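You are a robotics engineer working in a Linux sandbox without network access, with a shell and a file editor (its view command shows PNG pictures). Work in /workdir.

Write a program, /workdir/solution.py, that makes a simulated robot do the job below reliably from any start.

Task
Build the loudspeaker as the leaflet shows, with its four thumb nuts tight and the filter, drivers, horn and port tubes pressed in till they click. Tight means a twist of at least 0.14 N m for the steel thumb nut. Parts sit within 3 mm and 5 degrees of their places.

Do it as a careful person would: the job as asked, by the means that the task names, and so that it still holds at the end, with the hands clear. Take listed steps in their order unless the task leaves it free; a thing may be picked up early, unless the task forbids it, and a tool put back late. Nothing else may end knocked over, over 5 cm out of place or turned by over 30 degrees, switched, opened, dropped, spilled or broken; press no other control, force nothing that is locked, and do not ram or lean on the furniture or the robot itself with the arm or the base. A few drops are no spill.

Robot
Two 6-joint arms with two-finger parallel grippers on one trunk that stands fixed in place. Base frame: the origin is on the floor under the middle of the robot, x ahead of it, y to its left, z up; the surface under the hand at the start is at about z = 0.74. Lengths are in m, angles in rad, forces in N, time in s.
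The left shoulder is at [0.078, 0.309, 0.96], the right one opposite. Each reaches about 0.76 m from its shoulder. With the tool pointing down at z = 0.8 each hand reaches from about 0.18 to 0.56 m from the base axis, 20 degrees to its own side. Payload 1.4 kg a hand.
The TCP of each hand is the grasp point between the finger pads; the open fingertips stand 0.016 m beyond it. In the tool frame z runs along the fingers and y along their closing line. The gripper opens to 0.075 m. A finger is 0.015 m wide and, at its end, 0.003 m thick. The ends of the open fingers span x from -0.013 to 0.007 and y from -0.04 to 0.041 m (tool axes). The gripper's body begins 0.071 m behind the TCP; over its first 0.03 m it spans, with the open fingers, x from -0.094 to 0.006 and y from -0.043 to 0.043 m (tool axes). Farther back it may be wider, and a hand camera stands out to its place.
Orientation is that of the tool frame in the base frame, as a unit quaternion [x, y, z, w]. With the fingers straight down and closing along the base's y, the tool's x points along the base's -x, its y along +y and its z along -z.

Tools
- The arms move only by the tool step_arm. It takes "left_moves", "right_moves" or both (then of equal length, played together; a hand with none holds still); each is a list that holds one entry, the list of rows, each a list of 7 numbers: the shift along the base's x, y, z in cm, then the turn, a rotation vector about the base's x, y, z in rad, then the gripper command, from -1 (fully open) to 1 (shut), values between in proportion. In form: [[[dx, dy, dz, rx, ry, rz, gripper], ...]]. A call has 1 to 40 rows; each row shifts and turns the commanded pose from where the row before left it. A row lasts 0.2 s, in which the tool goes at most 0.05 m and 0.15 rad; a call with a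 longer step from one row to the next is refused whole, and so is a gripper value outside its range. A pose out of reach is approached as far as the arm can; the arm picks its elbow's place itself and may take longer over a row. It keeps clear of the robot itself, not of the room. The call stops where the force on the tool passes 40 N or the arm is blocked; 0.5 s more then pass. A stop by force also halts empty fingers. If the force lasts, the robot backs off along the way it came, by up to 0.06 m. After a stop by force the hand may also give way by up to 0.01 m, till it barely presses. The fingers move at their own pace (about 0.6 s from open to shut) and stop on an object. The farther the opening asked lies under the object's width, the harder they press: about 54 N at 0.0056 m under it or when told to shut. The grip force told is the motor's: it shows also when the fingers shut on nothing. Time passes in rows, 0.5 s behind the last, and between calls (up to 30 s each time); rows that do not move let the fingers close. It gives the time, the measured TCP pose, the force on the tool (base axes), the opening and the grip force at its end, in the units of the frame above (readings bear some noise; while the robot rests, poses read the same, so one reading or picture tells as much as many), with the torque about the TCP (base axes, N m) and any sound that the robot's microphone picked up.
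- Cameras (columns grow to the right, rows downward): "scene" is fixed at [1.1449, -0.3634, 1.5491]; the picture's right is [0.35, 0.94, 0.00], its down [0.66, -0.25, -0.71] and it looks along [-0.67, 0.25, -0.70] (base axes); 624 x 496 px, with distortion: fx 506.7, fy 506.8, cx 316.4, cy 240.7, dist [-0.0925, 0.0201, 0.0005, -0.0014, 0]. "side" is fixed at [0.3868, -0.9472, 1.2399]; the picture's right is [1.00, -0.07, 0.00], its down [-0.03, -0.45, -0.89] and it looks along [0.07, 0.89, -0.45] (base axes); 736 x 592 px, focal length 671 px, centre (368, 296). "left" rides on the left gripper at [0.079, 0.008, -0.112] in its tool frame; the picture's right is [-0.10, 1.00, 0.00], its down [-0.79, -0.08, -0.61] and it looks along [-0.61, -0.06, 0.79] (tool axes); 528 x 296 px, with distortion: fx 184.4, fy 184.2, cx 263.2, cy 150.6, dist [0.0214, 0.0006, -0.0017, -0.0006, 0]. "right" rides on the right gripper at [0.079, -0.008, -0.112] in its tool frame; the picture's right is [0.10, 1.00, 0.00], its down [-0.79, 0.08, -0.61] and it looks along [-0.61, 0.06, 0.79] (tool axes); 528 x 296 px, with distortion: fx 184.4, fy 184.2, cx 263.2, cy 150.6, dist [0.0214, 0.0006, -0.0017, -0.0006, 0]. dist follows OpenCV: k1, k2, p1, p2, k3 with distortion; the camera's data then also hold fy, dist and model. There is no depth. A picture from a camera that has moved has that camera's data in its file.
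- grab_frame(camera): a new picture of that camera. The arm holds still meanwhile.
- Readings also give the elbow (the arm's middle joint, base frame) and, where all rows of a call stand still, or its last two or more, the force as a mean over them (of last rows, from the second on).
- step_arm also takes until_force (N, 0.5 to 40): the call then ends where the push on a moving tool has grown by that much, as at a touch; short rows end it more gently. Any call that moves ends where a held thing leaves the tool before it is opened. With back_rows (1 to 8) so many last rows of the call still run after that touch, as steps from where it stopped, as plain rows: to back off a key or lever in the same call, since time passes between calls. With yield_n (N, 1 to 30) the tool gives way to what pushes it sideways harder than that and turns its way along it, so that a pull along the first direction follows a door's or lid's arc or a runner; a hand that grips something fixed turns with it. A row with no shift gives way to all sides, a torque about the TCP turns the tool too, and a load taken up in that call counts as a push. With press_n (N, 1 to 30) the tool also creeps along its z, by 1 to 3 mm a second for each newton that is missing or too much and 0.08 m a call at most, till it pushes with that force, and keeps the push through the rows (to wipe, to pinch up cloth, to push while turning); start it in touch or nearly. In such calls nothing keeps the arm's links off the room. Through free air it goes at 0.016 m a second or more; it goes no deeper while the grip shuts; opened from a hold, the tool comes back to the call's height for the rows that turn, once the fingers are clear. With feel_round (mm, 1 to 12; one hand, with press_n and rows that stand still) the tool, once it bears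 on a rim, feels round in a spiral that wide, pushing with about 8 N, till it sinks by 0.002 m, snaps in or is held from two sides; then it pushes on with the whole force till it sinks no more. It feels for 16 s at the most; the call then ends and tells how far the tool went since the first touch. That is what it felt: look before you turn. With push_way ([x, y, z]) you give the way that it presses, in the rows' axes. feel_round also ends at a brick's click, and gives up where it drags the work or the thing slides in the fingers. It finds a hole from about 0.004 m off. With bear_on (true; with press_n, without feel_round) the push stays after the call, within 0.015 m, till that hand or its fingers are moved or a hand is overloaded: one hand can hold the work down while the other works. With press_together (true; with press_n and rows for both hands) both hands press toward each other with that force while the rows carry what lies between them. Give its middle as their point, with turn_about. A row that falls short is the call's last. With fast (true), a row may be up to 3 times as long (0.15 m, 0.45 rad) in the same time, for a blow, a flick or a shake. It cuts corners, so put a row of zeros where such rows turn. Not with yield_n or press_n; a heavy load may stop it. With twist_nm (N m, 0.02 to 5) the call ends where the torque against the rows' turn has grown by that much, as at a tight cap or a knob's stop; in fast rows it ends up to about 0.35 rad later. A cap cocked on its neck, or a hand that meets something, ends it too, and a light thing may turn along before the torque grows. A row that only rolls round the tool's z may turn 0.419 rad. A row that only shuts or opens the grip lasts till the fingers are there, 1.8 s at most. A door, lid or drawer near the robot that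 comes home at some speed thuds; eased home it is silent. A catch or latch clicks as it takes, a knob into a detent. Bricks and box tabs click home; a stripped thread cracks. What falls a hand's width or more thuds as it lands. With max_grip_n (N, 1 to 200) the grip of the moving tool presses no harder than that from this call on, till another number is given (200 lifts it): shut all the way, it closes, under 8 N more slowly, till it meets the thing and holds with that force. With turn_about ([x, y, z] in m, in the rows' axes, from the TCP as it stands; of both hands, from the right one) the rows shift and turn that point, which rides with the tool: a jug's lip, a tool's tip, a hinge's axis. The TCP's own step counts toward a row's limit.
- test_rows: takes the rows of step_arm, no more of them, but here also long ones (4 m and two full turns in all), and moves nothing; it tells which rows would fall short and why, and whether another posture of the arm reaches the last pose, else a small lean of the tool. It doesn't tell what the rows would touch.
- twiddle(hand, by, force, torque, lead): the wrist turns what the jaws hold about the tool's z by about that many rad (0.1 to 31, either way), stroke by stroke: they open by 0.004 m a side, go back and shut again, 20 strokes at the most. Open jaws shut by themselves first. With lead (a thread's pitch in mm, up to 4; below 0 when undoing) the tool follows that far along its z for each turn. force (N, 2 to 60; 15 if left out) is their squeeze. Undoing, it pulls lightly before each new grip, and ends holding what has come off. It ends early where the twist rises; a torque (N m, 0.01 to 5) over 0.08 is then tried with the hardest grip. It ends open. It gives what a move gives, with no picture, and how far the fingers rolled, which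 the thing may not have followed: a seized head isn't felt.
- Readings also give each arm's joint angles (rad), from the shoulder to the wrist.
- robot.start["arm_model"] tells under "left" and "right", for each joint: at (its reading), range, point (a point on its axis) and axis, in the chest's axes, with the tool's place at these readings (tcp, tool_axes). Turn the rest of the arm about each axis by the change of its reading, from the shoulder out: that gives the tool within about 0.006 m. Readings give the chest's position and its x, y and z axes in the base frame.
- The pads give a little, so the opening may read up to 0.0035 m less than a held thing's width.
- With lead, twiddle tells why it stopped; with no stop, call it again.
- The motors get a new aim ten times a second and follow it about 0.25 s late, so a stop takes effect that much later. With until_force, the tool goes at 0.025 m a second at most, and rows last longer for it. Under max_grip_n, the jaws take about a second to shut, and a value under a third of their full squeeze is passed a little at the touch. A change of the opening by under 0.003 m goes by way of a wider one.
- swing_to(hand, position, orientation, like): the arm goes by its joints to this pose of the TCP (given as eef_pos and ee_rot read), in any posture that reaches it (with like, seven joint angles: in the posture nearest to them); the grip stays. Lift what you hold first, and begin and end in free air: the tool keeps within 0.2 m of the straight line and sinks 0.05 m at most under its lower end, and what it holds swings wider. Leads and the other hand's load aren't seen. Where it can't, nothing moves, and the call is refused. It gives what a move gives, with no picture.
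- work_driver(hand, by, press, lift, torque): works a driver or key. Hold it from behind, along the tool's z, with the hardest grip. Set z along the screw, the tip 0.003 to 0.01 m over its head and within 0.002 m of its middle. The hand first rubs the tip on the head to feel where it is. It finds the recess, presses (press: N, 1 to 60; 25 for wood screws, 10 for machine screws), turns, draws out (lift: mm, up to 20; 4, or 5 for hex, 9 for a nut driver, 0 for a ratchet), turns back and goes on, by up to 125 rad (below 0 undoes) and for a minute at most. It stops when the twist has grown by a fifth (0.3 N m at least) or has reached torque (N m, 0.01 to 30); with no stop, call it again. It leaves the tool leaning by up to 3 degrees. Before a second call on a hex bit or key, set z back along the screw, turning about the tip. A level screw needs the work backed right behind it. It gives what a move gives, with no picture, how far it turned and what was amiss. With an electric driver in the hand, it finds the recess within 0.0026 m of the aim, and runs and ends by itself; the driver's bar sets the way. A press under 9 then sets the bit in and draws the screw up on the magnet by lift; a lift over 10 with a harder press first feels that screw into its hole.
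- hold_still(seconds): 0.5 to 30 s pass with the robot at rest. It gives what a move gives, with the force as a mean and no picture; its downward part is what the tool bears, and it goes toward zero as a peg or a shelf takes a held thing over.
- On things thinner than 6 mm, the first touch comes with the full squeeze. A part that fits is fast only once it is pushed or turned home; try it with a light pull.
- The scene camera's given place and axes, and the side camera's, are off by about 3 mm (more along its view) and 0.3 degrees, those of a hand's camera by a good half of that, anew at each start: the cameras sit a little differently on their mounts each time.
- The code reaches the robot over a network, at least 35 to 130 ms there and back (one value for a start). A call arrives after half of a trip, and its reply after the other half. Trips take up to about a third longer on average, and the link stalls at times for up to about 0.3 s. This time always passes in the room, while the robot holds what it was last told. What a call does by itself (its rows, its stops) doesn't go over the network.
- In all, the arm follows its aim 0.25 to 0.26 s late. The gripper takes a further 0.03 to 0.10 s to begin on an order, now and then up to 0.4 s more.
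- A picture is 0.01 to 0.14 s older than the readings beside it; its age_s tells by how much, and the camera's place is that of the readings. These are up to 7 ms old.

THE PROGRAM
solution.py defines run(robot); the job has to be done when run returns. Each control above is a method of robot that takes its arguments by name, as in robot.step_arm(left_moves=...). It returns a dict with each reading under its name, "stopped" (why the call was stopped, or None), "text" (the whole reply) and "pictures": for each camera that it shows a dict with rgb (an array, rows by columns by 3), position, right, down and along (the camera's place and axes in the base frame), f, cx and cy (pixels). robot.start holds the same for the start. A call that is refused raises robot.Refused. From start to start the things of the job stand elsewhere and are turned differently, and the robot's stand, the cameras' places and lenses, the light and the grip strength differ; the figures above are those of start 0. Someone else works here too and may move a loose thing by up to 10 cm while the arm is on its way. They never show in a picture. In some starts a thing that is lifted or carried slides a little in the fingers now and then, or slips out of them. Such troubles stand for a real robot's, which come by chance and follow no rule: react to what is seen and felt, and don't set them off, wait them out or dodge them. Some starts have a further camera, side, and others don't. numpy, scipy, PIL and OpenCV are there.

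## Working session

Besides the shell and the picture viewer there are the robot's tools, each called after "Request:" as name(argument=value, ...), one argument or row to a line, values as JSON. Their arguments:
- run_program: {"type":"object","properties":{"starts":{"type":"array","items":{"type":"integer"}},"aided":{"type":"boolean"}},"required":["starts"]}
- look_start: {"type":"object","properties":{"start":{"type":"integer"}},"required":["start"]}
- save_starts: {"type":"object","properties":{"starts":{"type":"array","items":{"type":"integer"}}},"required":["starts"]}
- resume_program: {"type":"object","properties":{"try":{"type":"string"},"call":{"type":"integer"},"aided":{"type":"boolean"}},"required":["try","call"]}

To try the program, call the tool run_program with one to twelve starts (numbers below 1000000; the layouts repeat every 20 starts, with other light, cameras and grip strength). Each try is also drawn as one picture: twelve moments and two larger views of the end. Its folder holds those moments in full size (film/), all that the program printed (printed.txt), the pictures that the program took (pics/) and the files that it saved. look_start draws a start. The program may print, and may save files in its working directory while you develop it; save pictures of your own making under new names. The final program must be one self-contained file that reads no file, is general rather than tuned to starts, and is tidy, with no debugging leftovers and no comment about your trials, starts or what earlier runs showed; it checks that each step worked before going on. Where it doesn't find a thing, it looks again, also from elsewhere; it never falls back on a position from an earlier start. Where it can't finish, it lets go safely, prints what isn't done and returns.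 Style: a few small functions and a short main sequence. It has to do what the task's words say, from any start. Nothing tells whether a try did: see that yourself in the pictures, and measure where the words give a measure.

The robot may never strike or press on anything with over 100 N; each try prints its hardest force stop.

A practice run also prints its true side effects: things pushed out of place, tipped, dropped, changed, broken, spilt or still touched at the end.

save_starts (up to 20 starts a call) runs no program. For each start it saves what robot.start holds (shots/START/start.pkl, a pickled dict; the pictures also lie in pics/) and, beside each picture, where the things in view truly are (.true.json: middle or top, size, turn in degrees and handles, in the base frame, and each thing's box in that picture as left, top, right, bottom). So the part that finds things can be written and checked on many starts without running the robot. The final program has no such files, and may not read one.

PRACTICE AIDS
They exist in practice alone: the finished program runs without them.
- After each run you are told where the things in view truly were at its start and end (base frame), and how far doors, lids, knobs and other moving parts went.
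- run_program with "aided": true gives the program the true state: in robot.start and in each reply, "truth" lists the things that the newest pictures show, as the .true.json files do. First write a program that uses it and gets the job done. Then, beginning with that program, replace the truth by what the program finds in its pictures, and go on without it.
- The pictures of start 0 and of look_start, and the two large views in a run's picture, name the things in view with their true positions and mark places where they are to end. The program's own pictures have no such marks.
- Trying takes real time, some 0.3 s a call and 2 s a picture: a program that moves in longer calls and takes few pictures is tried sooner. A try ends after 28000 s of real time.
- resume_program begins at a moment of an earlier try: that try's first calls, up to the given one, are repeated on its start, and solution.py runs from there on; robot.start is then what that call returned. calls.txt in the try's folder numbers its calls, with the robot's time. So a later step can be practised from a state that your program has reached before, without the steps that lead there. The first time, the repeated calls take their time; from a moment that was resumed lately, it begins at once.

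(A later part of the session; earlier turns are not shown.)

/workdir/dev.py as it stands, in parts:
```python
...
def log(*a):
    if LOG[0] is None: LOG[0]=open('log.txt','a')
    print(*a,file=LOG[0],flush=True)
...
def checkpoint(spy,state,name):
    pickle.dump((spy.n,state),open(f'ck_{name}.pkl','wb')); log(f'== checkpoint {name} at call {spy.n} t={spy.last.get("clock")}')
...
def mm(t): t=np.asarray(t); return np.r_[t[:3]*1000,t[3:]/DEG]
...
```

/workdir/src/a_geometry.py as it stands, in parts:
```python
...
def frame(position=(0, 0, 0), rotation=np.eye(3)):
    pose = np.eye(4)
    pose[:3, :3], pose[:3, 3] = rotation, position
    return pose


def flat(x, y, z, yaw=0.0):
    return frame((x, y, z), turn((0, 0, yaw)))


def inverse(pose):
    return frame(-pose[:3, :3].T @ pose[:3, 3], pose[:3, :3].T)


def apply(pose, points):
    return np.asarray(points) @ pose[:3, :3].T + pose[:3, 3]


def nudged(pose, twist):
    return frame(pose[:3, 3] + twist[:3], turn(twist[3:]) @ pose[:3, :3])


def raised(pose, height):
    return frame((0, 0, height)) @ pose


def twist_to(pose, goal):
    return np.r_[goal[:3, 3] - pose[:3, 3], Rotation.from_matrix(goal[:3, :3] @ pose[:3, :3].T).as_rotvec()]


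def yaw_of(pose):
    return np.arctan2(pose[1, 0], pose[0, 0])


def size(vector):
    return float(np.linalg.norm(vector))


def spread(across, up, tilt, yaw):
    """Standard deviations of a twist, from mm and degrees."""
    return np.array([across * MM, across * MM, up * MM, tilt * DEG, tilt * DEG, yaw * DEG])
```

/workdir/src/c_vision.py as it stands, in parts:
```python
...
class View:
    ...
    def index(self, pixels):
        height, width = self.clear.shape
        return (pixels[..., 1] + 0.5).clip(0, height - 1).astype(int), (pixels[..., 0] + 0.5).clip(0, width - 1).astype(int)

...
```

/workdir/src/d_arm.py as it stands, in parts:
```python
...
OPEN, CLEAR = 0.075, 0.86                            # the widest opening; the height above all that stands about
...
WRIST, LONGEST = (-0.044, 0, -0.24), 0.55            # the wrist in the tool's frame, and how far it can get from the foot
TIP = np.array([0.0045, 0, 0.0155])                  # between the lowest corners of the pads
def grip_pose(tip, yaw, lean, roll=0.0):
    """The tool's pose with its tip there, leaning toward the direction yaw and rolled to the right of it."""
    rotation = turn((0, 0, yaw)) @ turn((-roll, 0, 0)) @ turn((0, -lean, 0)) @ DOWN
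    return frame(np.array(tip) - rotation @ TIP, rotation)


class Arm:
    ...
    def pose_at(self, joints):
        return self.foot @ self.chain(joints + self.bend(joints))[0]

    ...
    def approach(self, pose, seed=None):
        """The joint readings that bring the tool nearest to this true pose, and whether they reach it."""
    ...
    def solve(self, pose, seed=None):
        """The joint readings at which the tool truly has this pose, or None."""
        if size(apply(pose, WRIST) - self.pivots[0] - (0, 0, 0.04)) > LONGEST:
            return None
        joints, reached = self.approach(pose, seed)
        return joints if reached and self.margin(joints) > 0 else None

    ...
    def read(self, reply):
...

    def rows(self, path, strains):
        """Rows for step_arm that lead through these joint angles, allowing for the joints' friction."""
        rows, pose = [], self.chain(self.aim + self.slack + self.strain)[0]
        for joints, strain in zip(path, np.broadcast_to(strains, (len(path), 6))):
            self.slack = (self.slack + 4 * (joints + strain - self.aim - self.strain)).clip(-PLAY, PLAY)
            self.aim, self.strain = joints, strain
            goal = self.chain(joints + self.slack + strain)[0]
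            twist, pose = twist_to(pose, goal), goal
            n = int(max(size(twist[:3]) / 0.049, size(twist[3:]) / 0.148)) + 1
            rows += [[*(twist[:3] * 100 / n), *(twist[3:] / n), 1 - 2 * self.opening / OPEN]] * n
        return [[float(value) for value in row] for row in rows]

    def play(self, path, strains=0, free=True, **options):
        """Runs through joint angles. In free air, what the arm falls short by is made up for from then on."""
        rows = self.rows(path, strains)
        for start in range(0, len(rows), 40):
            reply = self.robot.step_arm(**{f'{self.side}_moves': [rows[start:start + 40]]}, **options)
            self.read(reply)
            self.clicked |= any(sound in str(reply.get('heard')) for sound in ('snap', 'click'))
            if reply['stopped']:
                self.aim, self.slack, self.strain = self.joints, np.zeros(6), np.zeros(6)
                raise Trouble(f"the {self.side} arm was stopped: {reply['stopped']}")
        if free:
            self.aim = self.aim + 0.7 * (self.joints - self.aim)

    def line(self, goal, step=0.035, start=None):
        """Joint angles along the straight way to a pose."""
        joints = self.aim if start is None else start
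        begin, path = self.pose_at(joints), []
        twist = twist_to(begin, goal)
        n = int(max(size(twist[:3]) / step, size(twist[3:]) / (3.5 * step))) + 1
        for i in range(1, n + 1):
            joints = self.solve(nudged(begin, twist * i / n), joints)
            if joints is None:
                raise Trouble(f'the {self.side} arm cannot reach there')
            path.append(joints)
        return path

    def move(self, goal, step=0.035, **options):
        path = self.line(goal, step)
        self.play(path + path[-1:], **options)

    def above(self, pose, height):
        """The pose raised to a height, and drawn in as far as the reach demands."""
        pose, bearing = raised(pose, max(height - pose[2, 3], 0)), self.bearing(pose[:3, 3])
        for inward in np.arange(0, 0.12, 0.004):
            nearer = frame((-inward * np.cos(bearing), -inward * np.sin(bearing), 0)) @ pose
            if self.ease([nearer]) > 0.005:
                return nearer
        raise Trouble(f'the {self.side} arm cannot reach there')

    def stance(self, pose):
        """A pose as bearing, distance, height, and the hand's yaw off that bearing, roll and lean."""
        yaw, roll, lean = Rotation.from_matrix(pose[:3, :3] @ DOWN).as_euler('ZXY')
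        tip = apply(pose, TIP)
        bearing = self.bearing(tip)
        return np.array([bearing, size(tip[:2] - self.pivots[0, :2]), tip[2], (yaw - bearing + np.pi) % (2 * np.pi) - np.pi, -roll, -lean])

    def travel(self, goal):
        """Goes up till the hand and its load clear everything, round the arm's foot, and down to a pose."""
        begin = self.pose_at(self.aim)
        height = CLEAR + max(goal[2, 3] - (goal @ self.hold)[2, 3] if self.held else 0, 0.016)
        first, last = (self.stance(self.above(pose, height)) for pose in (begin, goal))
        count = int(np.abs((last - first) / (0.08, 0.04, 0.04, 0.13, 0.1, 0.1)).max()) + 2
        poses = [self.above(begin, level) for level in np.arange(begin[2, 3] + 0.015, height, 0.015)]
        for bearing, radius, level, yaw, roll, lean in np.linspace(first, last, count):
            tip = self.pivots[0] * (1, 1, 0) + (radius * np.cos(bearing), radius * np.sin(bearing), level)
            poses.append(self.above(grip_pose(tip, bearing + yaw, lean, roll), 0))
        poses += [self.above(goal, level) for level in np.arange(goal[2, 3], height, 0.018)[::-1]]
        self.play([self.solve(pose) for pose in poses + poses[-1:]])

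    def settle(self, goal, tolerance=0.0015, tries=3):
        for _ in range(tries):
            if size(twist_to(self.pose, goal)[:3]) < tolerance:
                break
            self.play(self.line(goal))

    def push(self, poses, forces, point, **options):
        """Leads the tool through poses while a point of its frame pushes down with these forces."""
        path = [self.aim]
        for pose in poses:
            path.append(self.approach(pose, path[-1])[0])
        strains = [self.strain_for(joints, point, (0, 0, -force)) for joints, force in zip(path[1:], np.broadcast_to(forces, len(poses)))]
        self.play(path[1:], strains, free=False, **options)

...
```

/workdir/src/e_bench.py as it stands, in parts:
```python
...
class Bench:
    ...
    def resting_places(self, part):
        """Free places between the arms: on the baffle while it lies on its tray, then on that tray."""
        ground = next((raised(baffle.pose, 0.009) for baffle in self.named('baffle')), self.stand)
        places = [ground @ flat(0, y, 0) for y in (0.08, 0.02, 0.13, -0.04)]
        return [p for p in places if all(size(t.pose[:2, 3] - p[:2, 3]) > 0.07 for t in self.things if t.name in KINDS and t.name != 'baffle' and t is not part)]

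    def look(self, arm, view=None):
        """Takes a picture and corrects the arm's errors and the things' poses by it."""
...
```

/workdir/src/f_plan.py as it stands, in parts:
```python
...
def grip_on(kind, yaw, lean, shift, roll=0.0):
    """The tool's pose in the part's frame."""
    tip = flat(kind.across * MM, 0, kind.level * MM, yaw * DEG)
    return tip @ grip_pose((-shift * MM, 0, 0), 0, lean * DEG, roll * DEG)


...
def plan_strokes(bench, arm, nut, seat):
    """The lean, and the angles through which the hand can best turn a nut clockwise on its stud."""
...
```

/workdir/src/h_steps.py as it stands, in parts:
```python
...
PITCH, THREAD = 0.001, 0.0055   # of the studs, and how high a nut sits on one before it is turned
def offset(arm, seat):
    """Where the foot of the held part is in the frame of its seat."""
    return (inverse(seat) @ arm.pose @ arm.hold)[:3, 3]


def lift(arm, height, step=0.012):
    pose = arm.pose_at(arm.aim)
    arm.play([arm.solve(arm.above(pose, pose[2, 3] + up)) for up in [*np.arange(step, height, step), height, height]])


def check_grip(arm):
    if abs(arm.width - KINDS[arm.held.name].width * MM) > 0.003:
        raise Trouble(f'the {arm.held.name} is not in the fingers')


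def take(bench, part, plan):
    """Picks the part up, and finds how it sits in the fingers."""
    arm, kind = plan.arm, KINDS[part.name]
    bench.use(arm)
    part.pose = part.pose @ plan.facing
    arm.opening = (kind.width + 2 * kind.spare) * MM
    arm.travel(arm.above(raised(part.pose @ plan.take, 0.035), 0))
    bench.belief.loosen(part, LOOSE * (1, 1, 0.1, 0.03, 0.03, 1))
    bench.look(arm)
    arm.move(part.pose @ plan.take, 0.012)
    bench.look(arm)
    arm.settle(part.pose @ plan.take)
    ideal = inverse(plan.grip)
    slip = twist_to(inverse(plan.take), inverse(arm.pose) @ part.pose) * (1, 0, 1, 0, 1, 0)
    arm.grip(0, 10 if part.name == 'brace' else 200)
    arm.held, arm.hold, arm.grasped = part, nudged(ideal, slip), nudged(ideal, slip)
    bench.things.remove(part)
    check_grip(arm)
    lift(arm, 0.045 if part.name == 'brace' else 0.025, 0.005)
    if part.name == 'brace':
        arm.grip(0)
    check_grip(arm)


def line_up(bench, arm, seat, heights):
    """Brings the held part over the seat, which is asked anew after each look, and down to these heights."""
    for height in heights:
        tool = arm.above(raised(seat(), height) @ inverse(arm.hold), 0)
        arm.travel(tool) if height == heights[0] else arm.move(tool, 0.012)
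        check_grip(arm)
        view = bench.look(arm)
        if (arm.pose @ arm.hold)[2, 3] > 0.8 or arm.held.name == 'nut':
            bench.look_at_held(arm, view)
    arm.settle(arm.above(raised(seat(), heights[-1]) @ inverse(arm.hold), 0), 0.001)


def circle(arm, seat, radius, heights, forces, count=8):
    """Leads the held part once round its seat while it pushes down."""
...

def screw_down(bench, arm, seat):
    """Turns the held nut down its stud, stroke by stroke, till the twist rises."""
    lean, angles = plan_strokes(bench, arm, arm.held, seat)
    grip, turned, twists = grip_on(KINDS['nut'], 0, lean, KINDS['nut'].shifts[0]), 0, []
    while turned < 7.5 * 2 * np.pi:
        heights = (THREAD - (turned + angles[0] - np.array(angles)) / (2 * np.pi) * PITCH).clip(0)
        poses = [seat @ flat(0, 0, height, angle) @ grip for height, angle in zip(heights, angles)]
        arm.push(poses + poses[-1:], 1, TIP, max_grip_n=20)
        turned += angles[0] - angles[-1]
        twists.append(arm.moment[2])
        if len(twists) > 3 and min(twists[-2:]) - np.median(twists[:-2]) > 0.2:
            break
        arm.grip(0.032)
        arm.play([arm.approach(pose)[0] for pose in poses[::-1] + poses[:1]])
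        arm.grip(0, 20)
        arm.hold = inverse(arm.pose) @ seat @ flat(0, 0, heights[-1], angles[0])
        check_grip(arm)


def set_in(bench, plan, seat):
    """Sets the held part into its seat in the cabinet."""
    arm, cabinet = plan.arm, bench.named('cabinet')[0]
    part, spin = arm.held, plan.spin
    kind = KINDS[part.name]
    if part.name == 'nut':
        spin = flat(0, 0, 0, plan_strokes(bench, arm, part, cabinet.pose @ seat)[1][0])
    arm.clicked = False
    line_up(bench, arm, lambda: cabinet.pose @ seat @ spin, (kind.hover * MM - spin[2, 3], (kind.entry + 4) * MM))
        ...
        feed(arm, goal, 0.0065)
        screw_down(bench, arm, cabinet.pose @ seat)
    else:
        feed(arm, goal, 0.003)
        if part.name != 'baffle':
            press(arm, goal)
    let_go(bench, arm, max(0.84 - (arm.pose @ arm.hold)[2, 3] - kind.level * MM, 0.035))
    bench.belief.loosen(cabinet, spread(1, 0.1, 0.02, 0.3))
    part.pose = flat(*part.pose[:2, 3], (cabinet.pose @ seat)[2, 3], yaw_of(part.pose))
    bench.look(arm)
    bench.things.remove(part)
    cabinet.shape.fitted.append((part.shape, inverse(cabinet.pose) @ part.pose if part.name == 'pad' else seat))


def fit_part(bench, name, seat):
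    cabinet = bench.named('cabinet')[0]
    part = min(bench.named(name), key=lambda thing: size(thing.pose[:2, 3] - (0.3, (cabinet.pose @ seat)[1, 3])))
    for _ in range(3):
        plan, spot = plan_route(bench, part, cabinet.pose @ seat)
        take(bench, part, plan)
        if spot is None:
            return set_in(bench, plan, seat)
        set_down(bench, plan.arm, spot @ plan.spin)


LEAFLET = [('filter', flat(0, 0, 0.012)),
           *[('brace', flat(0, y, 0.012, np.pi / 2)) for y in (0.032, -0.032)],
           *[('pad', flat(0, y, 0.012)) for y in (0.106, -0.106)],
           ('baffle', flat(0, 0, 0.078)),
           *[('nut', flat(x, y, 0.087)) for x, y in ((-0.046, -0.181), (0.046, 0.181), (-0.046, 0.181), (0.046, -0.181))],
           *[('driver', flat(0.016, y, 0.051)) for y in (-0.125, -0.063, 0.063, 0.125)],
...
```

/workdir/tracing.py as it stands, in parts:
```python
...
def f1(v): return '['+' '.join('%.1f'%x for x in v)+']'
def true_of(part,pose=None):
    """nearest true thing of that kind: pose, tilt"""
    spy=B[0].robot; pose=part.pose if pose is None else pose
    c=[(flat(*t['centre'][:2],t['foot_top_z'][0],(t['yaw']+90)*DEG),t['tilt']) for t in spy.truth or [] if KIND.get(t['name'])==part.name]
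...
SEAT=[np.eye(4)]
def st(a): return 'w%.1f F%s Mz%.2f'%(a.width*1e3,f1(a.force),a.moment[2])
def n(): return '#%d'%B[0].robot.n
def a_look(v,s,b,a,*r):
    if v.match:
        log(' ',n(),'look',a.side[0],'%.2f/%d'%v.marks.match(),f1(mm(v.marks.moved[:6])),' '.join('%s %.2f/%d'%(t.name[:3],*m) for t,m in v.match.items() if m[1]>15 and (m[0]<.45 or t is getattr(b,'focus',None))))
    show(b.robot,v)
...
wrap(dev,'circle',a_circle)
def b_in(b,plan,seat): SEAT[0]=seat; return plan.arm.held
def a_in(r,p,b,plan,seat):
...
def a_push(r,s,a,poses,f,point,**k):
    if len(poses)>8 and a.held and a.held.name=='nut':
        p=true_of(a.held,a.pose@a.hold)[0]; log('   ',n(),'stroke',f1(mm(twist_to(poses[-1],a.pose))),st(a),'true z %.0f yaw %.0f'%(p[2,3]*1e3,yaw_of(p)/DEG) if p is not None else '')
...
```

```bash
cd /workdir; awk '/TAKE brace/{p=1} /TAKE pad/{p=0} p' runs/011_start4/log.txt | cut -c1-125 | grep -v 'checkpoint' | awk 'NR<=22 || (NR>=32 && NR<=52)'; awk '/TAKE brace/{p++} /TAKE pad/{p=0} p==2' runs/011_start1/log.txt | cut -c1-125 | sed -n '4,22p'
```

```text
#34 t=55 TAKE brace right worth 0.60 lean 37 [623.5 -405.2 747.9]
  #36 look r 0.74/522 [0.2 1.3 0.7 0.2 -0.3 0.3] bra 0.68/136
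  #38 look r 0.70/574 [0.3 0.1 1.6 0.7 -0.1 0.1] bra 0.68/148
  #44 taken [-0.7 -3.3 0.1] w4.4 F[-0.9 0.0 -0.4] Mz-0.03 tilt 11
  #46 look r 0.75/701 [-0.3 0.1 0.2 -0.1 -0.0 0.0] 
  #46 held 0.65/109 [-0.6 -0.7 1.3 0.2 -1.2 0.3] vs grasp [-0.6 1.3 -1.2]
  #48 look r 0.75/721 [-0.5 0.2 -0.3 -0.1 0.1 0.1] 
  #48 held 0.65/109 [-0.1 0.0 -0.1 -0.0 0.0 -0.1] vs grasp [-0.7 1.3 -1.2]
  #51 lined [0.9 -1.8 69.4] cab [-0.9 1.8 69.4] T[-0.0 -1.8 61.0 0.0 2.0]
    #52 r0.5 f0.5 [-0.6 1.7 68.3] T[0.1 -0.8 61.0 0.0 3.0] w4.4 F[1.8 3.3 7.0] Mz-0.10
    #53 r2.0 f1.5 [-0.6 2.3 68.2] T[0.1 -0.8 61.0 0.0 3.0] w4.4 F[-0.7 2.0 4.8] Mz-0.06
    #54 r3.0 f1.5 [-4.7 4.3 57.4] T[-3.8 0.5 51.0 0.0 1.0] w4.4 F[-4.6 -2.8 -1.2] Mz0.03
    #55 r0.5 f0.5 [-3.8 3.3 55.2] T[-2.8 0.5 48.0 0.0 2.0] w4.4 F[3.4 2.5 5.4] Mz-0.08
    #56 r0.5 f0.5 [-3.2 2.9 54.5] T[-2.9 -0.5 48.0 0.0 2.0] w4.4 F[3.8 3.0 7.4] Mz-0.02
    #57 r2.0 f1.5 [-3.5 2.9 54.7] T[-2.8 0.5 48.0 0.0 2.0] w4.4 F[-2.6 -0.6 3.2] Mz-0.04
    #58 r3.0 f1.5 [-3.2 2.3 54.8] T[-2.8 0.5 48.0 0.0 2.0] w4.4 F[-0.3 0.8 3.7] Mz-0.03
    #59 r4.0 f1.5 [-1.0 2.9 45.8] T[0.1 0.2 39.0 0.0 1.0] w4.4 F[-2.4 0.1 0.6] Mz-0.06
    #60 r0.5 f0.5 [-0.5 2.6 38.4] T[-0.9 0.3 32.0 0.0 1.0] w4.4 F[0.7 1.0 -0.3] Mz-0.04
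    #62 r0.5 f0.5 [-1.1 2.3 27.1] T[-0.9 0.3 21.0 0.0 1.0] w5.3 F[-3.6 -2.3 -1.3] Mz-0.01
    #63 r0.5 f0.5 [-0.6 2.0 15.3] T[0.1 -0.8 8.0 0.0 1.0] w5.3 F[0.5 1.0 0.9] Mz0.00
    #64 r0.5 f0.5 [-0.3 1.5 6.0] T[0.1 -0.8 0.0 0.0 0.0] w5.3 F[-0.3 -0.5 1.1] Mz-0.03
    #65 r0.5 f0.5 [-0.0 0.4 5.5] T[0.1 -0.8 0.0 0.0 0.0] w5.3 F[0.7 1.6 4.9] Mz-0.07
#75 t=123 TAKE brace right worth 0.43 lean 23 [669.9 -404.5 747.8]
  #77 look r 0.78/300 [1.0 -0.2 0.6 -0.1 -0.1 -0.2] bra 0.75/152
  #79 look r 0.71/296 [0.9 0.4 0.6 -0.0 -0.1 0.0] bra 0.62/157
  #82 taken [0.4 0.6 0.1] w4.9 F[2.4 -0.4 0.0] Mz0.01 tilt 20
  #84 look r 0.68/383 [0.4 0.1 2.1 0.0 -0.2 -0.5] 
  #84 held 0.71/113 [-1.3 -0.7 1.7 0.4 -1.8 0.3] vs grasp [-1.3 1.7 -1.8]
  #86 look r 0.71/798 [-0.4 -0.7 -0.3 -0.0 0.1 0.3] 
  #86 held 0.72/115 [0.5 -0.1 0.2 0.1 0.2 0.2] vs grasp [-0.7 1.8 -1.7]
  #89 lined [1.4 -0.9 68.8] cab [-1.4 0.9 68.8] T[-1.7 5.0 62.0 0.0 3.0]
    #90 r0.5 f0.5 [-1.3 2.3 65.2] T[-1.6 6.0 61.0 0.0 3.0] w4.9 F[-8.8 -3.5 0.4] Mz-0.05
    #91 r0.5 f0.5 [-0.4 0.1 66.0] T[-0.8 3.9 61.0 0.0 3.0] w4.9 F[5.2 2.3 5.1] Mz0.01
    #92 r2.0 f1.5 [-0.3 0.9 65.5] T[-0.8 3.9 60.0 0.0 4.0] w4.9 F[-11.5 -4.3 -1.9] Mz0.00
    #93 r3.0 f1.5 [-1.0 0.8 65.4] T[-0.7 4.9 60.0 0.0 4.0] w4.9 F[-9.3 -2.6 -1.8] Mz-0.04
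    #94 r4.0 f1.5 [-1.5 1.3 65.4] T[-1.7 5.0 60.0 0.0 4.0] w4.9 F[-12.5 -4.3 -2.5] Mz-0.02
    #95 r5.0 f1.5 [-2.5 1.5 64.9] T[-2.7 5.0 60.0 0.0 4.0] w4.9 F[-9.4 -3.4 -1.8] Mz-0.09
    #96 r6.0 f1.5 [-2.7 0.1 65.6] T[-2.8 4.0 60.0 0.0 3.0] w4.9 F[-6.1 -1.2 -0.4] Mz-0.01
    #97 r7.0 f1.5 [-6.5 -4.1 64.4] T[-7.2 -0.6 60.0 0.0 3.0] w4.9 F[-5.7 -2.7 -1.6] Mz-0.02
    #98 r8.0 f1.5 [-7.1 -4.5 62.7] T[-7.2 -0.6 58.0 0.0 3.0] w4.9 F[-14.1 -4.7 -3.0] Mz-0.08
    #100 r0.5 f0.5 [-4.0 -4.3 61.4] T[-4.2 -0.8 57.0 0.0 2.0] w5.4 F[-8.6 -2.9 -0.5] Mz-0.06
    #101 r0.5 f0.5 [-1.3 -4.2 53.1] T[-4.2 -0.8 48.0 0.0 3.0] w5.4 F[13.3 5.7 1.4] Mz-0.02
    #102 r0.5 f0.5 [-1.3 -2.6 49.7] T[-3.2 -0.9 48.0 0.0 1.0] w5.4 F[7.1 2.3 4.9] Mz-0.03
  #67 taken [-0.7 0.7 -0.3] w4.8 F[-4.8 -0.4 -0.6] Mz-0.03 tilt 15
  #69 look r 0.79/982 [0.6 -0.2 -0.2 -0.1 -0.1 -0.0] rig 0.39/41
  #69 held 0.56/110 [1.2 -0.8 1.1 0.4 0.2 0.0] vs grasp [1.2 1.1 0.2]
  #71 look r 0.79/996 [0.2 0.3 -0.0 0.0 -0.0 0.0] 
  #71 held 0.55/109 [-1.4 0.0 -0.4 -0.0 -0.8 0.1] vs grasp [-0.2 0.7 -0.6]
  #72 lined [-0.1 -0.0 70.7] cab [0.1 0.0 70.7] T[-2.0 1.0 65.0 0.0 4.0]
    #73 r0.5 f0.5 [-0.5 -0.6 61.7] T[-2.0 0.0 55.0 0.0 4.0] w4.8 F[7.6 4.3 1.4] Mz-0.03
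    #74 r0.5 f0.5 [-1.7 -0.8 53.7] T[-3.0 0.0 48.0 0.0 4.0] w4.8 F[4.6 3.1 2.3] Mz-0.03
    #75 r0.5 f0.5 [-1.5 -0.8 52.8] T[-3.0 0.0 48.0 0.0 3.0] w4.8 F[4.3 2.5 4.2] Mz0.00
    #76 r2.0 f1.5 [-1.2 -0.7 52.9] T[-2.0 0.0 48.0 0.0 3.0] w4.8 F[-11.3 -3.5 -0.4] Mz-0.03
    #77 r3.0 f1.5 [-0.7 -0.5 52.9] T[-1.0 0.0 48.0 0.0 3.0] w4.8 F[-1.5 0.0 2.2] Mz0.02
    #78 r4.0 f1.5 [-0.2 -0.6 52.9] T[-1.0 0.0 48.0 0.0 2.0] w4.8 F[2.8 1.9 0.8] Mz0.06
    #79 r5.0 f1.5 [0.6 -0.3 47.7] T[0.0 0.0 42.0 0.0 2.0] w4.8 F[-7.3 -1.6 -1.6] Mz0.00
    #80 r0.5 f0.5 [0.7 -0.1 38.2] T[0.0 0.0 33.0 0.0 2.0] w4.8 F[-10.8 -5.0 -2.2] Mz0.01
    #82 r0.5 f0.5 [-0.5 -0.1 34.2] T[0.0 0.0 29.0 0.0 1.0] w5.0 F[2.1 1.3 1.6] Mz-0.02
    #83 r0.5 f0.5 [-0.4 0.3 25.7] T[0.0 0.0 20.0 0.0 1.0] w5.0 F[-1.5 -0.3 0.0] Mz0.00
    #84 r0.5 f0.5 [-0.2 0.4 13.5] T[0.0 0.0 8.0 0.0 0.0] w5.0 F[-10.8 -4.6 -1.5] Mz0.02
    #85 r0.5 f0.5 [-0.7 -0.2 4.9] T[0.0 0.0 0.0 0.0 0.0] w5.0 F[-9.9 -3.4 -0.4] Mz0.03
    #86 r0.5 f0.5 [-0.5 -0.6 4.6] T[0.0 0.0 0.0 0.0 0.0] w5.0 F[-7.1 -2.8 2.7] Mz-0.01
```

```bash
cd /workdir; python - <<'E'
s=open('src/d_arm.py').read()
a=s.index('    def above('); b=s.index('    def stance(')
s=s[:a]+'''    def above(self, pose, height=0, elbow=0.35):
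        """The pose raised to a height, and drawn in till the elbow is bent by at least so much."""
        pose = raised(pose, max(height - pose[2, 3], 0))
        bearing = self.bearing(apply(pose, WRIST))
        for _ in range(8):
            joints = self.approach(pose)[0]
            short = size(twist_to(self.pose_at(joints), pose)[:3]) + 0.52 * (np.cos(joints[2] / 2) - np.cos(elbow / 2))
            if short < 0.0005:
                break
            pose = frame((-short * np.cos(bearing), -short * np.sin(bearing), 0)) @ pose
        return pose

    def follow(self, poses, **options):
        """Leads the tool through poses in free air, and lets it come to rest."""
        path = [self.aim]
        for pose in poses:
            path.append(self.approach(pose, path[-1])[0].clip(*self.limits.T))
        self.play(path[1:] + path[-1:], **options)

'''+s[b:]
a=s.index('    def travel('); b=s.index('    def settle(')
s=s[:a]+'''    def travel(self, goal):
        """Goes up till the hand and its load clear everything, round the arm's foot, and down to a pose."""
        begin = self.pose_at(self.aim)
        height = CLEAR + max(goal[2, 3] - (goal @ self.hold)[2, 3] if self.held else 0, 0.016)

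        def upward(pose):
            levels = np.arange(0.012, height - pose[2, 3], 0.016)
            return [self.above(pose, pose[2, 3] + up, min(0.35 + 5 * up, 0.6)) for up in levels] + [self.above(pose, height, 0.6)]

        up, down, across = upward(begin), upward(goal)[::-1], []
        first, last = self.stance(up[-1]), self.stance(down[0])
        count = int(np.abs((last - first) / (0.08, 0.04, 0.04, 0.13, 0.1, 0.1)).max()) + 2
        for bearing, radius, level, yaw, roll, lean in np.linspace(first, last, count)[1:-1]:
            tip = self.pivots[0] * (1, 1, 0) + (radius * np.cos(bearing), radius * np.sin(bearing), level)
            across.append(self.above(grip_pose(tip, bearing + yaw, lean, roll), 0, 0.6))
        self.follow(up + across + down + [self.above(goal)])

'''+s[b:]
a=s.index('    def line('); b=s.index('    def above(')
s=s[:a]+'''    def move(self, goal, step=0.012, **options):
        """Goes straight to a pose."""
        begin = self.pose_at(self.aim)
        twist = twist_to(begin, self.above(goal))
        count = int(max(size(twist[:3]), size(twist[3:]) / 5) / step) + 1
        self.follow([nudged(begin, twist * i / count) for i in range(1, count + 1)], **options)

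'''+s[b:]
s=s.replace('''            if size(twist_to(self.pose, goal)[:3]) < tolerance:
                break
            self.play(self.line(goal))''','''            if size(twist_to(self.pose, self.above(goal))[:3]) > tolerance:
                self.move(goal)''').replace("tries=3","tries=2")
s=s.replace("def rows(self, path, strains):","def rows(self, path, strains, fast):").replace("n = int(max(size(twist[:3]) / 0.049, size(twist[3:]) / 0.148)) + 1","n = int(max(size(twist[:3]) / 0.049, size(twist[3:]) / 0.148) / (3 if fast else 1)) + 1").replace("rows = self.rows(path, strains)","rows = self.rows(path, strains, options.get('fast'))")
open('src/d_arm.py','w').write(s)

s=open('src/h_steps.py').read()
s=s.replace("arm.play([arm.solve(arm.above(pose, pose[2, 3] + up)) for up in [*np.arange(step, height, step), height, height]])","arm.follow([arm.above(pose, pose[2, 3] + up) for up in [*np.arange(step, height, step), height]])")
s=s.replace("arm.travel(arm.above(raised(part.pose @ plan.take, 0.035), 0))","arm.travel(raised(part.pose @ plan.take, 0.035))").replace("arm.move(part.pose @ plan.take, 0.012)","arm.move(part.pose @ plan.take)")
s=s.replace("""        tool = arm.above(raised(seat(), height) @ inverse(arm.hold), 0)
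        arm.travel(tool) if height == heights[0] else arm.move(tool, 0.012)""","""        tool = raised(seat(), height) @ inverse(arm.hold)
        arm.travel(tool) if height == heights[0] else arm.move(tool)""")
s=s.replace("arm.settle(arm.above(raised(seat(), heights[-1]) @ inverse(arm.hold), 0), 0.001)","arm.settle(raised(seat(), heights[-1]) @ inverse(arm.hold), 0.0012)")
s=s.replace("if (arm.pose @ arm.hold)[2, 3] > 0.8 or arm.held.name == 'nut':","if (arm.pose @ arm.hold)[2, 3] > 0.79:")
a=s.index('def screw_down'); b=s.index('def set_in')
s=s[:a]+'''def square_up(bench, arm):
    """Stands the held brace on a flat place, so that it sits square and deep in the fingers."""
    spot = bench.resting_places(arm.held)[-1] @ flat(0, 0, 0, -np.pi / 2)
    arm.travel(raised(spot, 0.02) @ inverse(arm.hold))
    bench.look(arm)
    arm.grip(0, 12)
    arm.move(raised(spot, 0.009) @ inverse(arm.hold), 0.004)
    for _ in range(3):
        height = offset(arm, spot)[2]
        circle(arm, spot, 0.001, (height - 0.001, height - 0.004), (1, 1.5), 5)
    standing = flat(*(arm.pose @ arm.hold)[:2, 3], spot[2, 3], yaw_of(arm.pose @ arm.hold))
    arm.grip(0.009)
    arm.move(raised(standing, -0.003) @ inverse(arm.hold), 0.003)
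    arm.grip(0)
    slip = twist_to(arm.hold, inverse(arm.pose) @ standing) * (1, 0, 1, 0, 1, 0)
    arm.hold = arm.grasped = nudged(arm.hold, slip)
    check_grip(arm)


def screw_down(bench, arm, seat):
    """Turns the held nut down its stud, stroke by stroke, till the twist rises."""
    lean, (first, *_, last) = plan_strokes(bench, arm, arm.held, seat)
    angles = np.linspace(first, last, int((first - last) / 0.27) + 2)
    grip, turned, twists = grip_on(KINDS['nut'], 0, lean, KINDS['nut'].shifts[0]), 0, []
    while turned < 7.5 * 2 * np.pi:
        heights = (THREAD - (turned + first - angles) / (2 * np.pi) * PITCH).clip(0)
        poses = [seat @ flat(0, 0, height, angle) @ grip for height, angle in zip(heights, angles)]
        arm.push(poses + poses[-1:], 1, TIP, fast=True)
        turned += first - last
        twists.append(arm.moment[2])
        if len(twists) > 5 and min(twists[-3:]) - np.median(twists[:-3]) > 0.15:
            break
        arm.grip(0.032)
        arm.follow(poses[::-1], fast=True)
        arm.grip(0)
        arm.hold = inverse(arm.pose) @ seat @ flat(0, 0, heights[-1], first)
        check_grip(arm)


'''+s[b:]
s=s.replace("""        if spot is None:
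            return set_in""","""        if name == 'brace':
            square_up(bench, plan.arm)
        if spot is None:
            return set_in""")
s=s.replace("""    part.pose = flat(*part.pose[:2, 3], (cabinet.pose @ seat)[2, 3], yaw_of(part.pose))
""","""    part.pose = flat(*part.pose[:2, 3], (cabinet.pose @ seat)[2, 3], yaw_of(part.pose))
    if part.name == 'pad':
        bench.put(part, spread(3, 0.3, 0.1, 3))
""")
open('src/h_steps.py','w').write(s)

s=open('tracing.py').read()
s=s.replace("if len(poses)>8 and a.held and a.held.name=='nut':","if k.get('fast'):")
s=s.replace("def a_look(v,s,b,a,*r):\n","""def a_look(v,s,b,a,*r):
    pickle.dump(dict(n=b.robot.n,side=a.side,cam=v.pose,tool=a.pose,mount=a.camera,width=a.width,held=a.held and a.held.name,hold=a.hold,things=[(t.name,t.pose) for t in b.things],seat=SEAT[0]),open('looks.pkl','ab'))
""")
s=s.replace("def b_in(","def a_sq(r,s,b,a): log(' ',n(),'squared',f1(mm(twist_to(s,a.hold))),st(a),'true-est',f1(mm(twist_to(a.pose@a.hold,true_of(a.held,a.pose@a.hold)[0]))[:3]),true_of(a.held,a.pose@a.hold)[1])\nwrap(dev,'square_up',a_sq,lambda b,a:a.hold)\ndef b_in(")
open('tracing.py','w').write(s)
E
cat > solution.py <<'E'
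import sys,os; sys.path.insert(0,'/workdir')
from tracing import *
def run(robot):
    k=int(os.getcwd().split('start')[-1]); spy,b=begin(robot)
    todo=[0,1,2,3,4,5,6] if k%2 else [1,2,5,7,10,14,15]
    for i in todo:
        checkpoint(spy,b,str(i))
        try: dev.fit_part(b,*LEAFLET[i])
        except Exception:
            log(traceback.format_exc()[-600:]); break
E
time python mock.py 3 2>&1 | cut -c1-200 | grep -v nut | tail -30
```

```text
3 filter {22: -5, 23: -14, 24: -29, 25: -44, 26: -63, 27: -83, 28: -78}
3 driver {501: -4, 502: -5, 503: -7, 504: -6, 505: -9, 506: -16, 507: -13}
3 driver {532: -4, 533: -5, 534: -5, 535: -7, 536: -7, 537: -12, 538: -12}
3 driver {554: -5, 555: -5, 556: -7, 557: -7, 558: -24, 559: -46, 560: -41}
3 driver {574: -1, 575: -4, 576: -4, 577: -7, 578: -7, 579: -12, 580: -33, 581: -28}
3 horn {595: -3, 596: -4, 597: -4, 598: -8, 599: -7, 600: -26, 601: -53, 602: -80, 603: -73}
3 port {617: -2, 618: -5, 619: -6, 620: -7, 621: -32, 622: -59, 623: -85, 624: -78}
3 port {639: -4, 640: -6, 641: -6, 642: -6, 643: -8, 644: -18, 645: -13}
3 calls 647 clock 1213.4000000000897
real	0m28.909s
user	0m28.686s
sys	0m0.112s
```

Request:
run_program(
  starts=[3,8,10,11,12,18,19],
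  aided=true,
)

```text
start 3: the program ran to its end; ended at 425 s after 244 calls; force stops 0; side effects: none; picture: runs/012_start3/film.png
truly, at the start (base frame, m): plywood speaker cabinet middle [0.544, -0.078, 0.787], turned -93.0 degrees; plywood brace middle [0.623, -0.405, 0.78], turned -90.0 degrees; felt pad middle [0.563, -0.368, 0.758], turned -90.0 degrees; plywood brace middle [0.67, -0.405, 0.78], turned -90.0 degrees; felt pad middle [0.487, -0.368, 0.758], turned -90.0 degrees; speaker baffle middle [0.383, -0.08, 0.768], turned -90.0 degrees; filter module middle [0.525, -0.469, 0.761], turned -90.0 degrees; steel thumb nut middle [0.419, -0.333, 0.754], turned -90.0 degrees; steel thumb nut middle [0.419, -0.381, 0.754], turned -90.0 degrees; steel thumb nut middle [0.419, -0.429, 0.754], turned -90.0 degrees; steel thumb nut middle [0.419, -0.477, 0.754], turned -90.0 degrees; cone driver middle [0.447, 0.199, 0.77], turned -89.0 degrees; cone driver middle [0.446, 0.289, 0.77], turned -89.0 degrees; cone driver middle [0.542, 0.2, 0.77], turned -89.0 degrees; cone driver middle [0.541, 0.29, 0.77], turned -89.0 degrees; treble horn middle [0.642, 0.246, 0.77], turned -89.0 degrees
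truly, at the end (base frame, m): plywood speaker cabinet middle [0.542, -0.078, 0.787], turned -94.0 degrees; plywood brace middle [0.544, -0.046, 0.784], turned -3.0 degrees; felt pad middle [0.536, -0.186, 0.762], turned 86.0 degrees; plywood brace middle [0.54, -0.11, 0.784], turned -3.0 degrees; felt pad middle [0.548, 0.028, 0.762], turned 86.0 degrees; speaker baffle middle [0.543, -0.079, 0.822], turned -94.0 degrees; filter module middle [0.542, -0.078, 0.765], turned -94.0 degrees; steel thumb nut middle [0.485, -0.256, 0.833], turned -38.0 degrees; steel thumb nut middle [0.42, -0.381, 0.754], turned -90.0 degrees; steel thumb nut middle [0.42, -0.429, 0.754], turned -90.0 degrees; steel thumb nut middle [0.419, -0.477, 0.754], turned -90.0 degrees; cone driver middle [0.447, 0.199, 0.77], turned -89.0 degrees; cone driver middle [0.446, 0.289, 0.77], turned -89.0 degrees; cone driver middle [0.542, 0.2, 0.77], turned -89.0 degrees; cone driver middle [0.541, 0.29, 0.77], turned -89.0 degrees; treble horn middle [0.642, 0.246, 0.77], turned -89.0 degrees

start 8: the program ran to its end; ended at 362 s after 213 calls; force stops 0; side effects: ff baffle is still touched; ff nut1 is still touched; picture: runs/012_start8/film.png
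truly, at the start (base frame, m): plywood speaker cabinet middle [0.542, -0.073, 0.787], turned -90.0 degrees; plywood brace middle [0.623, -0.405, 0.78], turned -90.0 degrees; felt pad middle [0.563, -0.368, 0.758], turned -90.0 degrees; plywood brace middle [0.67, -0.405, 0.78], turned -90.0 degrees; felt pad middle [0.487, -0.368, 0.758], turned -90.0 degrees; speaker baffle middle [0.39, -0.077, 0.768], turned -89.0 degrees; filter module middle [0.525, -0.469, 0.761], turned -90.0 degrees; steel thumb nut middle [0.419, -0.333, 0.754], turned -90.0 degrees; steel thumb nut middle [0.419, -0.381, 0.754], turned -90.0 degrees; steel thumb nut middle [0.419, -0.429, 0.754], turned -90.0 degrees; steel thumb nut middle [0.419, -0.477, 0.754], turned -90.0 degrees; cone driver middle [0.45, 0.205, 0.77], turned -90.0 degrees; cone driver middle [0.45, 0.295, 0.77], turned -90.0 degrees; cone driver middle [0.545, 0.205, 0.77], turned -90.0 degrees; cone driver middle [0.545, 0.295, 0.77], turned -90.0 degrees; treble horn middle [0.645, 0.25, 0.77], turned -90.0 degrees
truly, at the end (base frame, m): plywood speaker cabinet middle [0.544, -0.072, 0.787], turned -90.0 degrees; plywood brace middle [0.544, -0.041, 0.784], turned 0.0 degrees; felt pad middle [0.563, -0.368, 0.758], turned -90.0 degrees; plywood brace middle [0.545, -0.104, 0.784], turned 0.0 degrees; felt pad middle [0.487, -0.368, 0.758], turned -90.0 degrees; speaker baffle middle [0.545, -0.073, 0.823], turned -90.0 degrees; filter module middle [0.525, -0.469, 0.761], turned -90.0 degrees; steel thumb nut middle [0.591, 0.108, 0.833], turned -6.0 degrees; steel thumb nut middle [0.419, -0.381, 0.754], turned -90.0 degrees; steel thumb nut middle [0.419, -0.429, 0.754], turned -90.0 degrees; steel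 thumb nut middle [0.419, -0.477, 0.754], turned -90.0 degrees; cone driver middle [0.45, 0.205, 0.77], turned -90.0 degrees; cone driver middle [0.45, 0.295, 0.77], turned -90.0 degrees; cone driver middle [0.545, 0.205, 0.77], turned -90.0 degrees; cone driver middle [0.545, 0.295, 0.77], turned -90.0 degrees; treble horn middle [0.645, 0.25, 0.77], turned -90.0 degrees

start 10: the program ran to its end; ended at 245 s after 150 calls; force stops 0; side effects: ff nut1 is still touched; picture: runs/012_start10/film.png
truly, at the start (base frame, m): plywood speaker cabinet middle [0.562, -0.083, 0.787], turned -82.0 degrees; plywood brace middle [0.618, -0.405, 0.78], turned -91.0 degrees; felt pad middle [0.559, -0.367, 0.758], turned -91.0 degrees; plywood brace middle [0.665, -0.405, 0.78], turned -91.0 degrees; felt pad middle [0.483, -0.366, 0.758], turned -91.0 degrees; speaker baffle middle [0.383, -0.08, 0.768], turned -90.0 degrees; filter module middle [0.52, -0.468, 0.761], turned -91.0 degrees; steel thumb nut middle [0.415, -0.33, 0.754], turned -91.0 degrees; steel thumb nut middle [0.415, -0.378, 0.754], turned -91.0 degrees; steel thumb nut middle [0.414, -0.426, 0.754], turned -91.0 degrees; steel thumb nut middle [0.414, -0.474, 0.754], turned -91.0 degrees; cone driver middle [0.467, 0.191, 0.77], turned -87.0 degrees; cone driver middle [0.463, 0.281, 0.77], turned -87.0 degrees; cone driver middle [0.562, 0.196, 0.77], turned -87.0 degrees; cone driver middle [0.558, 0.286, 0.77], turned -87.0 degrees; treble horn middle [0.66, 0.245, 0.77], turned -87.0 degrees
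truly, at the end (base frame, m): plywood speaker cabinet middle [0.565, -0.082, 0.787], turned -82.0 degrees; plywood brace middle [0.561, -0.051, 0.784], turned 7.0 degrees; felt pad middle [0.559, -0.367, 0.758], turned -91.0 degrees; plywood brace middle [0.569, -0.114, 0.784], turned 8.0 degrees; felt pad middle [0.483, -0.366, 0.758], turned -91.0 degrees; speaker baffle middle [0.566, -0.083, 0.822], turned -82.0 degrees; filter module middle [0.52, -0.468, 0.761], turned -91.0 degrees; steel thumb nut middle [0.587, 0.103, 0.838], turned -32.0 degrees; steel thumb nut middle [0.415, -0.378, 0.754], turned -91.0 degrees; steel thumb nut middle [0.414, -0.426, 0.754], turned -91.0 degrees; steel thumb nut middle [0.414, -0.474, 0.754], turned -91.0 degrees; cone driver middle [0.467, 0.191, 0.77], turned -87.0 degrees; cone driver middle [0.463, 0.281, 0.77], turned -87.0 degrees; cone driver middle [0.562, 0.196, 0.77], turned -87.0 degrees; cone driver middle [0.558, 0.286, 0.77], turned -87.0 degrees; treble horn middle [0.66, 0.245, 0.77], turned -87.0 degrees

start 11: the program ran to its end; ended at 166 s after 99 calls; force stops 0; side effects: ff brace2 is still touched; picture: runs/012_start11/film.png
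truly, at the start (base frame, m): plywood speaker cabinet middle [0.554, -0.075, 0.787], turned -95.0 degrees; plywood brace middle [0.623, -0.405, 0.78], turned -90.0 degrees; felt pad middle [0.563, -0.368, 0.758], turned -90.0 degrees; plywood brace middle [0.67, -0.405, 0.78], turned -90.0 degrees; felt pad middle [0.487, -0.368, 0.758], turned -90.0 degrees; speaker baffle middle [0.38, -0.078, 0.768], turned -89.0 degrees; filter module middle [0.525, -0.469, 0.761], turned -90.0 degrees; steel thumb nut middle [0.419, -0.333, 0.754], turned -90.0 degrees; steel thumb nut middle [0.419, -0.381, 0.754], turned -90.0 degrees; steel thumb nut middle [0.419, -0.429, 0.754], turned -90.0 degrees; steel thumb nut middle [0.419, -0.477, 0.754], turned -90.0 degrees; cone driver middle [0.45, 0.205, 0.77], turned -90.0 degrees; cone driver middle [0.45, 0.295, 0.77], turned -90.0 degrees; cone driver middle [0.545, 0.205, 0.77], turned -90.0 degrees; cone driver middle [0.545, 0.295, 0.77], turned -90.0 degrees; treble horn middle [0.645, 0.25, 0.77], turned -90.0 degrees
truly, at the end (base frame, m): plywood speaker cabinet middle [0.554, -0.075, 0.787], turned -95.0 degrees; plywood brace middle [0.557, -0.043, 0.784], turned -5.0 degrees; felt pad middle [0.563, -0.368, 0.758], turned -90.0 degrees; plywood brace middle [0.672, -0.405, 0.78], turned -90.0 degrees; felt pad middle [0.487, -0.368, 0.758], turned -90.0 degrees; speaker baffle middle [0.38, -0.078, 0.768], turned -89.0 degrees; filter module middle [0.552, -0.077, 0.77], turned -95.0 degrees; steel thumb nut middle [0.419, -0.333, 0.754], turned -90.0 degrees; steel thumb nut middle [0.419, -0.381, 0.754], turned -90.0 degrees; steel thumb nut middle [0.419, -0.429, 0.754], turned -90.0 degrees; steel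 thumb nut middle [0.419, -0.477, 0.754], turned -90.0 degrees; cone driver middle [0.45, 0.205, 0.77], turned -90.0 degrees; cone driver middle [0.45, 0.295, 0.77], turned -90.0 degrees; cone driver middle [0.545, 0.205, 0.77], turned -90.0 degrees; cone driver middle [0.545, 0.295, 0.77], turned -90.0 degrees; treble horn middle [0.645, 0.25, 0.77], turned -90.0 degrees

start 12: the program ran to its end; ended at 380 s after 219 calls; force stops 0; side effects: ff nut1 is still touched; picture: runs/012_start12/film.png
truly, at the start (base frame, m): plywood speaker cabinet middle [0.547, -0.082, 0.787], turned -87.0 degrees; plywood brace middle [0.623, -0.405, 0.78], turned -90.0 degrees; felt pad middle [0.563, -0.368, 0.758], turned -90.0 degrees; plywood brace middle [0.67, -0.405, 0.78], turned -90.0 degrees; felt pad middle [0.487, -0.368, 0.758], turned -90.0 degrees; speaker baffle middle [0.383, -0.08, 0.768], turned -90.0 degrees; filter module middle [0.525, -0.469, 0.761], turned -90.0 degrees; steel thumb nut middle [0.419, -0.333, 0.754], turned -90.0 degrees; steel thumb nut middle [0.419, -0.381, 0.754], turned -90.0 degrees; steel thumb nut middle [0.419, -0.429, 0.754], turned -90.0 degrees; steel thumb nut middle [0.419, -0.477, 0.754], turned -90.0 degrees; cone driver middle [0.458, 0.195, 0.77], turned -90.0 degrees; cone driver middle [0.458, 0.285, 0.77], turned -90.0 degrees; cone driver middle [0.553, 0.194, 0.77], turned -90.0 degrees; cone driver middle [0.553, 0.284, 0.77], turned -90.0 degrees; treble horn middle [0.653, 0.238, 0.77], turned -90.0 degrees
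truly, at the end (base frame, m): plywood speaker cabinet middle [0.547, -0.082, 0.787], turned -87.0 degrees; plywood brace middle [0.545, -0.05, 0.784], turned 3.0 degrees; felt pad middle [0.562, -0.367, 0.758], turned -90.0 degrees; plywood brace middle [0.549, -0.114, 0.784], turned 3.0 degrees; felt pad middle [0.486, -0.368, 0.758], turned -90.0 degrees; speaker baffle middle [0.548, -0.083, 0.822], turned -87.0 degrees; filter module middle [0.525, -0.468, 0.761], turned -90.0 degrees; steel thumb nut middle [0.584, 0.101, 0.833], turned -18.0 degrees; steel thumb nut middle [0.418, -0.381, 0.754], turned -90.0 degrees; steel thumb nut middle [0.419, -0.429, 0.754], turned -90.0 degrees; steel thumb nut middle [0.419, -0.477, 0.754], turned -90.0 degrees; cone driver middle [0.458, 0.195, 0.77], turned -90.0 degrees; cone driver middle [0.458, 0.285, 0.77], turned -90.0 degrees; cone driver middle [0.553, 0.194, 0.77], turned -90.0 degrees; cone driver middle [0.553, 0.284, 0.77], turned -90.0 degrees; treble horn middle [0.653, 0.238, 0.77], turned -90.0 degrees

start 18: the program ran to its end; ended at 113 s after 66 calls; force stops 0; side effects: ff brace2 is still touched; picture: runs/012_start18/film.png
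truly, at the start (base frame, m): plywood speaker cabinet middle [0.559, -0.083, 0.787], turned -97.0 degrees; plywood brace middle [0.623, -0.405, 0.78], turned -90.0 degrees; felt pad middle [0.563, -0.368, 0.758], turned -90.0 degrees; plywood brace middle [0.67, -0.405, 0.78], turned -90.0 degrees; felt pad middle [0.487, -0.368, 0.758], turned -90.0 degrees; speaker baffle middle [0.383, -0.08, 0.768], turned -90.0 degrees; filter module middle [0.525, -0.469, 0.761], turned -90.0 degrees; steel thumb nut middle [0.419, -0.333, 0.754], turned -90.0 degrees; steel thumb nut middle [0.419, -0.381, 0.754], turned -90.0 degrees; steel thumb nut middle [0.419, -0.429, 0.754], turned -90.0 degrees; steel thumb nut middle [0.419, -0.477, 0.754], turned -90.0 degrees; cone driver middle [0.45, 0.205, 0.77], turned -90.0 degrees; cone driver middle [0.45, 0.295, 0.77], turned -90.0 degrees; cone driver middle [0.545, 0.205, 0.77], turned -90.0 degrees; cone driver middle [0.545, 0.295, 0.77], turned -90.0 degrees; treble horn middle [0.645, 0.25, 0.77], turned -90.0 degrees
truly, at the end (base frame, m): plywood speaker cabinet middle [0.559, -0.083, 0.787], turned -97.0 degrees; plywood brace middle [0.562, -0.051, 0.784], turned -7.0 degrees; felt pad middle [0.546, -0.365, 0.758], turned -89.0 degrees; plywood brace middle [0.648, -0.401, 0.782], turned -89.0 degrees; felt pad middle [0.47, -0.366, 0.758], turned -89.0 degrees; speaker baffle middle [0.383, -0.08, 0.768], turned -90.0 degrees; filter module middle [0.51, -0.467, 0.761], turned -89.0 degrees; steel thumb nut middle [0.402, -0.331, 0.754], turned -89.0 degrees; steel thumb nut middle [0.402, -0.379, 0.754], turned -89.0 degrees; steel thumb nut middle [0.403, -0.428, 0.754], turned -89.0 degrees; steel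 thumb nut middle [0.404, -0.476, 0.754], turned -89.0 degrees; cone driver middle [0.45, 0.205, 0.77], turned -90.0 degrees; cone driver middle [0.45, 0.295, 0.77], turned -90.0 degrees; cone driver middle [0.545, 0.205, 0.77], turned -90.0 degrees; cone driver middle [0.545, 0.295, 0.77], turned -90.0 degrees; treble horn middle [0.645, 0.25, 0.77], turned -90.0 degrees

start 19: the program ran to its end; ended at 235 s after 138 calls; force stops 0; side effects: ff cabinet is still touched; ff pad2 is still touched; picture: runs/012_start19/film.png
truly, at the start (base frame, m): plywood speaker cabinet middle [0.563, -0.069, 0.787], turned -95.0 degrees; plywood brace middle [0.623, -0.405, 0.78], turned -90.0 degrees; felt pad middle [0.563, -0.368, 0.758], turned -90.0 degrees; plywood brace middle [0.67, -0.405, 0.78], turned -90.0 degrees; felt pad middle [0.487, -0.368, 0.758], turned -90.0 degrees; speaker baffle middle [0.383, -0.08, 0.768], turned -90.0 degrees; filter module middle [0.525, -0.469, 0.761], turned -90.0 degrees; steel thumb nut middle [0.419, -0.333, 0.754], turned -90.0 degrees; steel thumb nut middle [0.419, -0.381, 0.754], turned -90.0 degrees; steel thumb nut middle [0.419, -0.429, 0.754], turned -90.0 degrees; steel thumb nut middle [0.419, -0.477, 0.754], turned -90.0 degrees; cone driver middle [0.45, 0.205, 0.77], turned -90.0 degrees; cone driver middle [0.45, 0.295, 0.77], turned -90.0 degrees; cone driver middle [0.545, 0.205, 0.77], turned -90.0 degrees; cone driver middle [0.545, 0.295, 0.77], turned -90.0 degrees; treble horn middle [0.645, 0.25, 0.77], turned -90.0 degrees
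truly, at the end (base frame, m): plywood speaker cabinet middle [0.559, -0.07, 0.787], turned -96.0 degrees; plywood brace middle [0.562, -0.038, 0.784], turned -5.0 degrees; felt pad middle [0.563, -0.368, 0.758], turned -90.0 degrees; plywood brace middle [0.556, -0.102, 0.784], turned -5.0 degrees; felt pad middle [0.545, 0.047, 0.818], turned 86.0 degrees; speaker baffle middle [0.383, -0.08, 0.768], turned -90.0 degrees; filter module middle [0.559, -0.07, 0.765], turned -96.0 degrees; steel thumb nut middle [0.419, -0.333, 0.754], turned -90.0 degrees; steel thumb nut middle [0.419, -0.381, 0.754], turned -90.0 degrees; steel thumb nut middle [0.419, -0.429, 0.754], turned -90.0 degrees; steel thumb nut middle [0.419, -0.477, 0.754], turned -90.0 degrees; cone driver middle [0.45, 0.205, 0.77], turned -90.0 degrees; cone driver middle [0.45, 0.295, 0.77], turned -90.0 degrees; cone driver middle [0.545, 0.205, 0.77], turned -90.0 degrees; cone driver middle [0.545, 0.295, 0.77], turned -90.0 degrees; treble horn middle [0.645, 0.25, 0.77], turned -90.0 degrees
```

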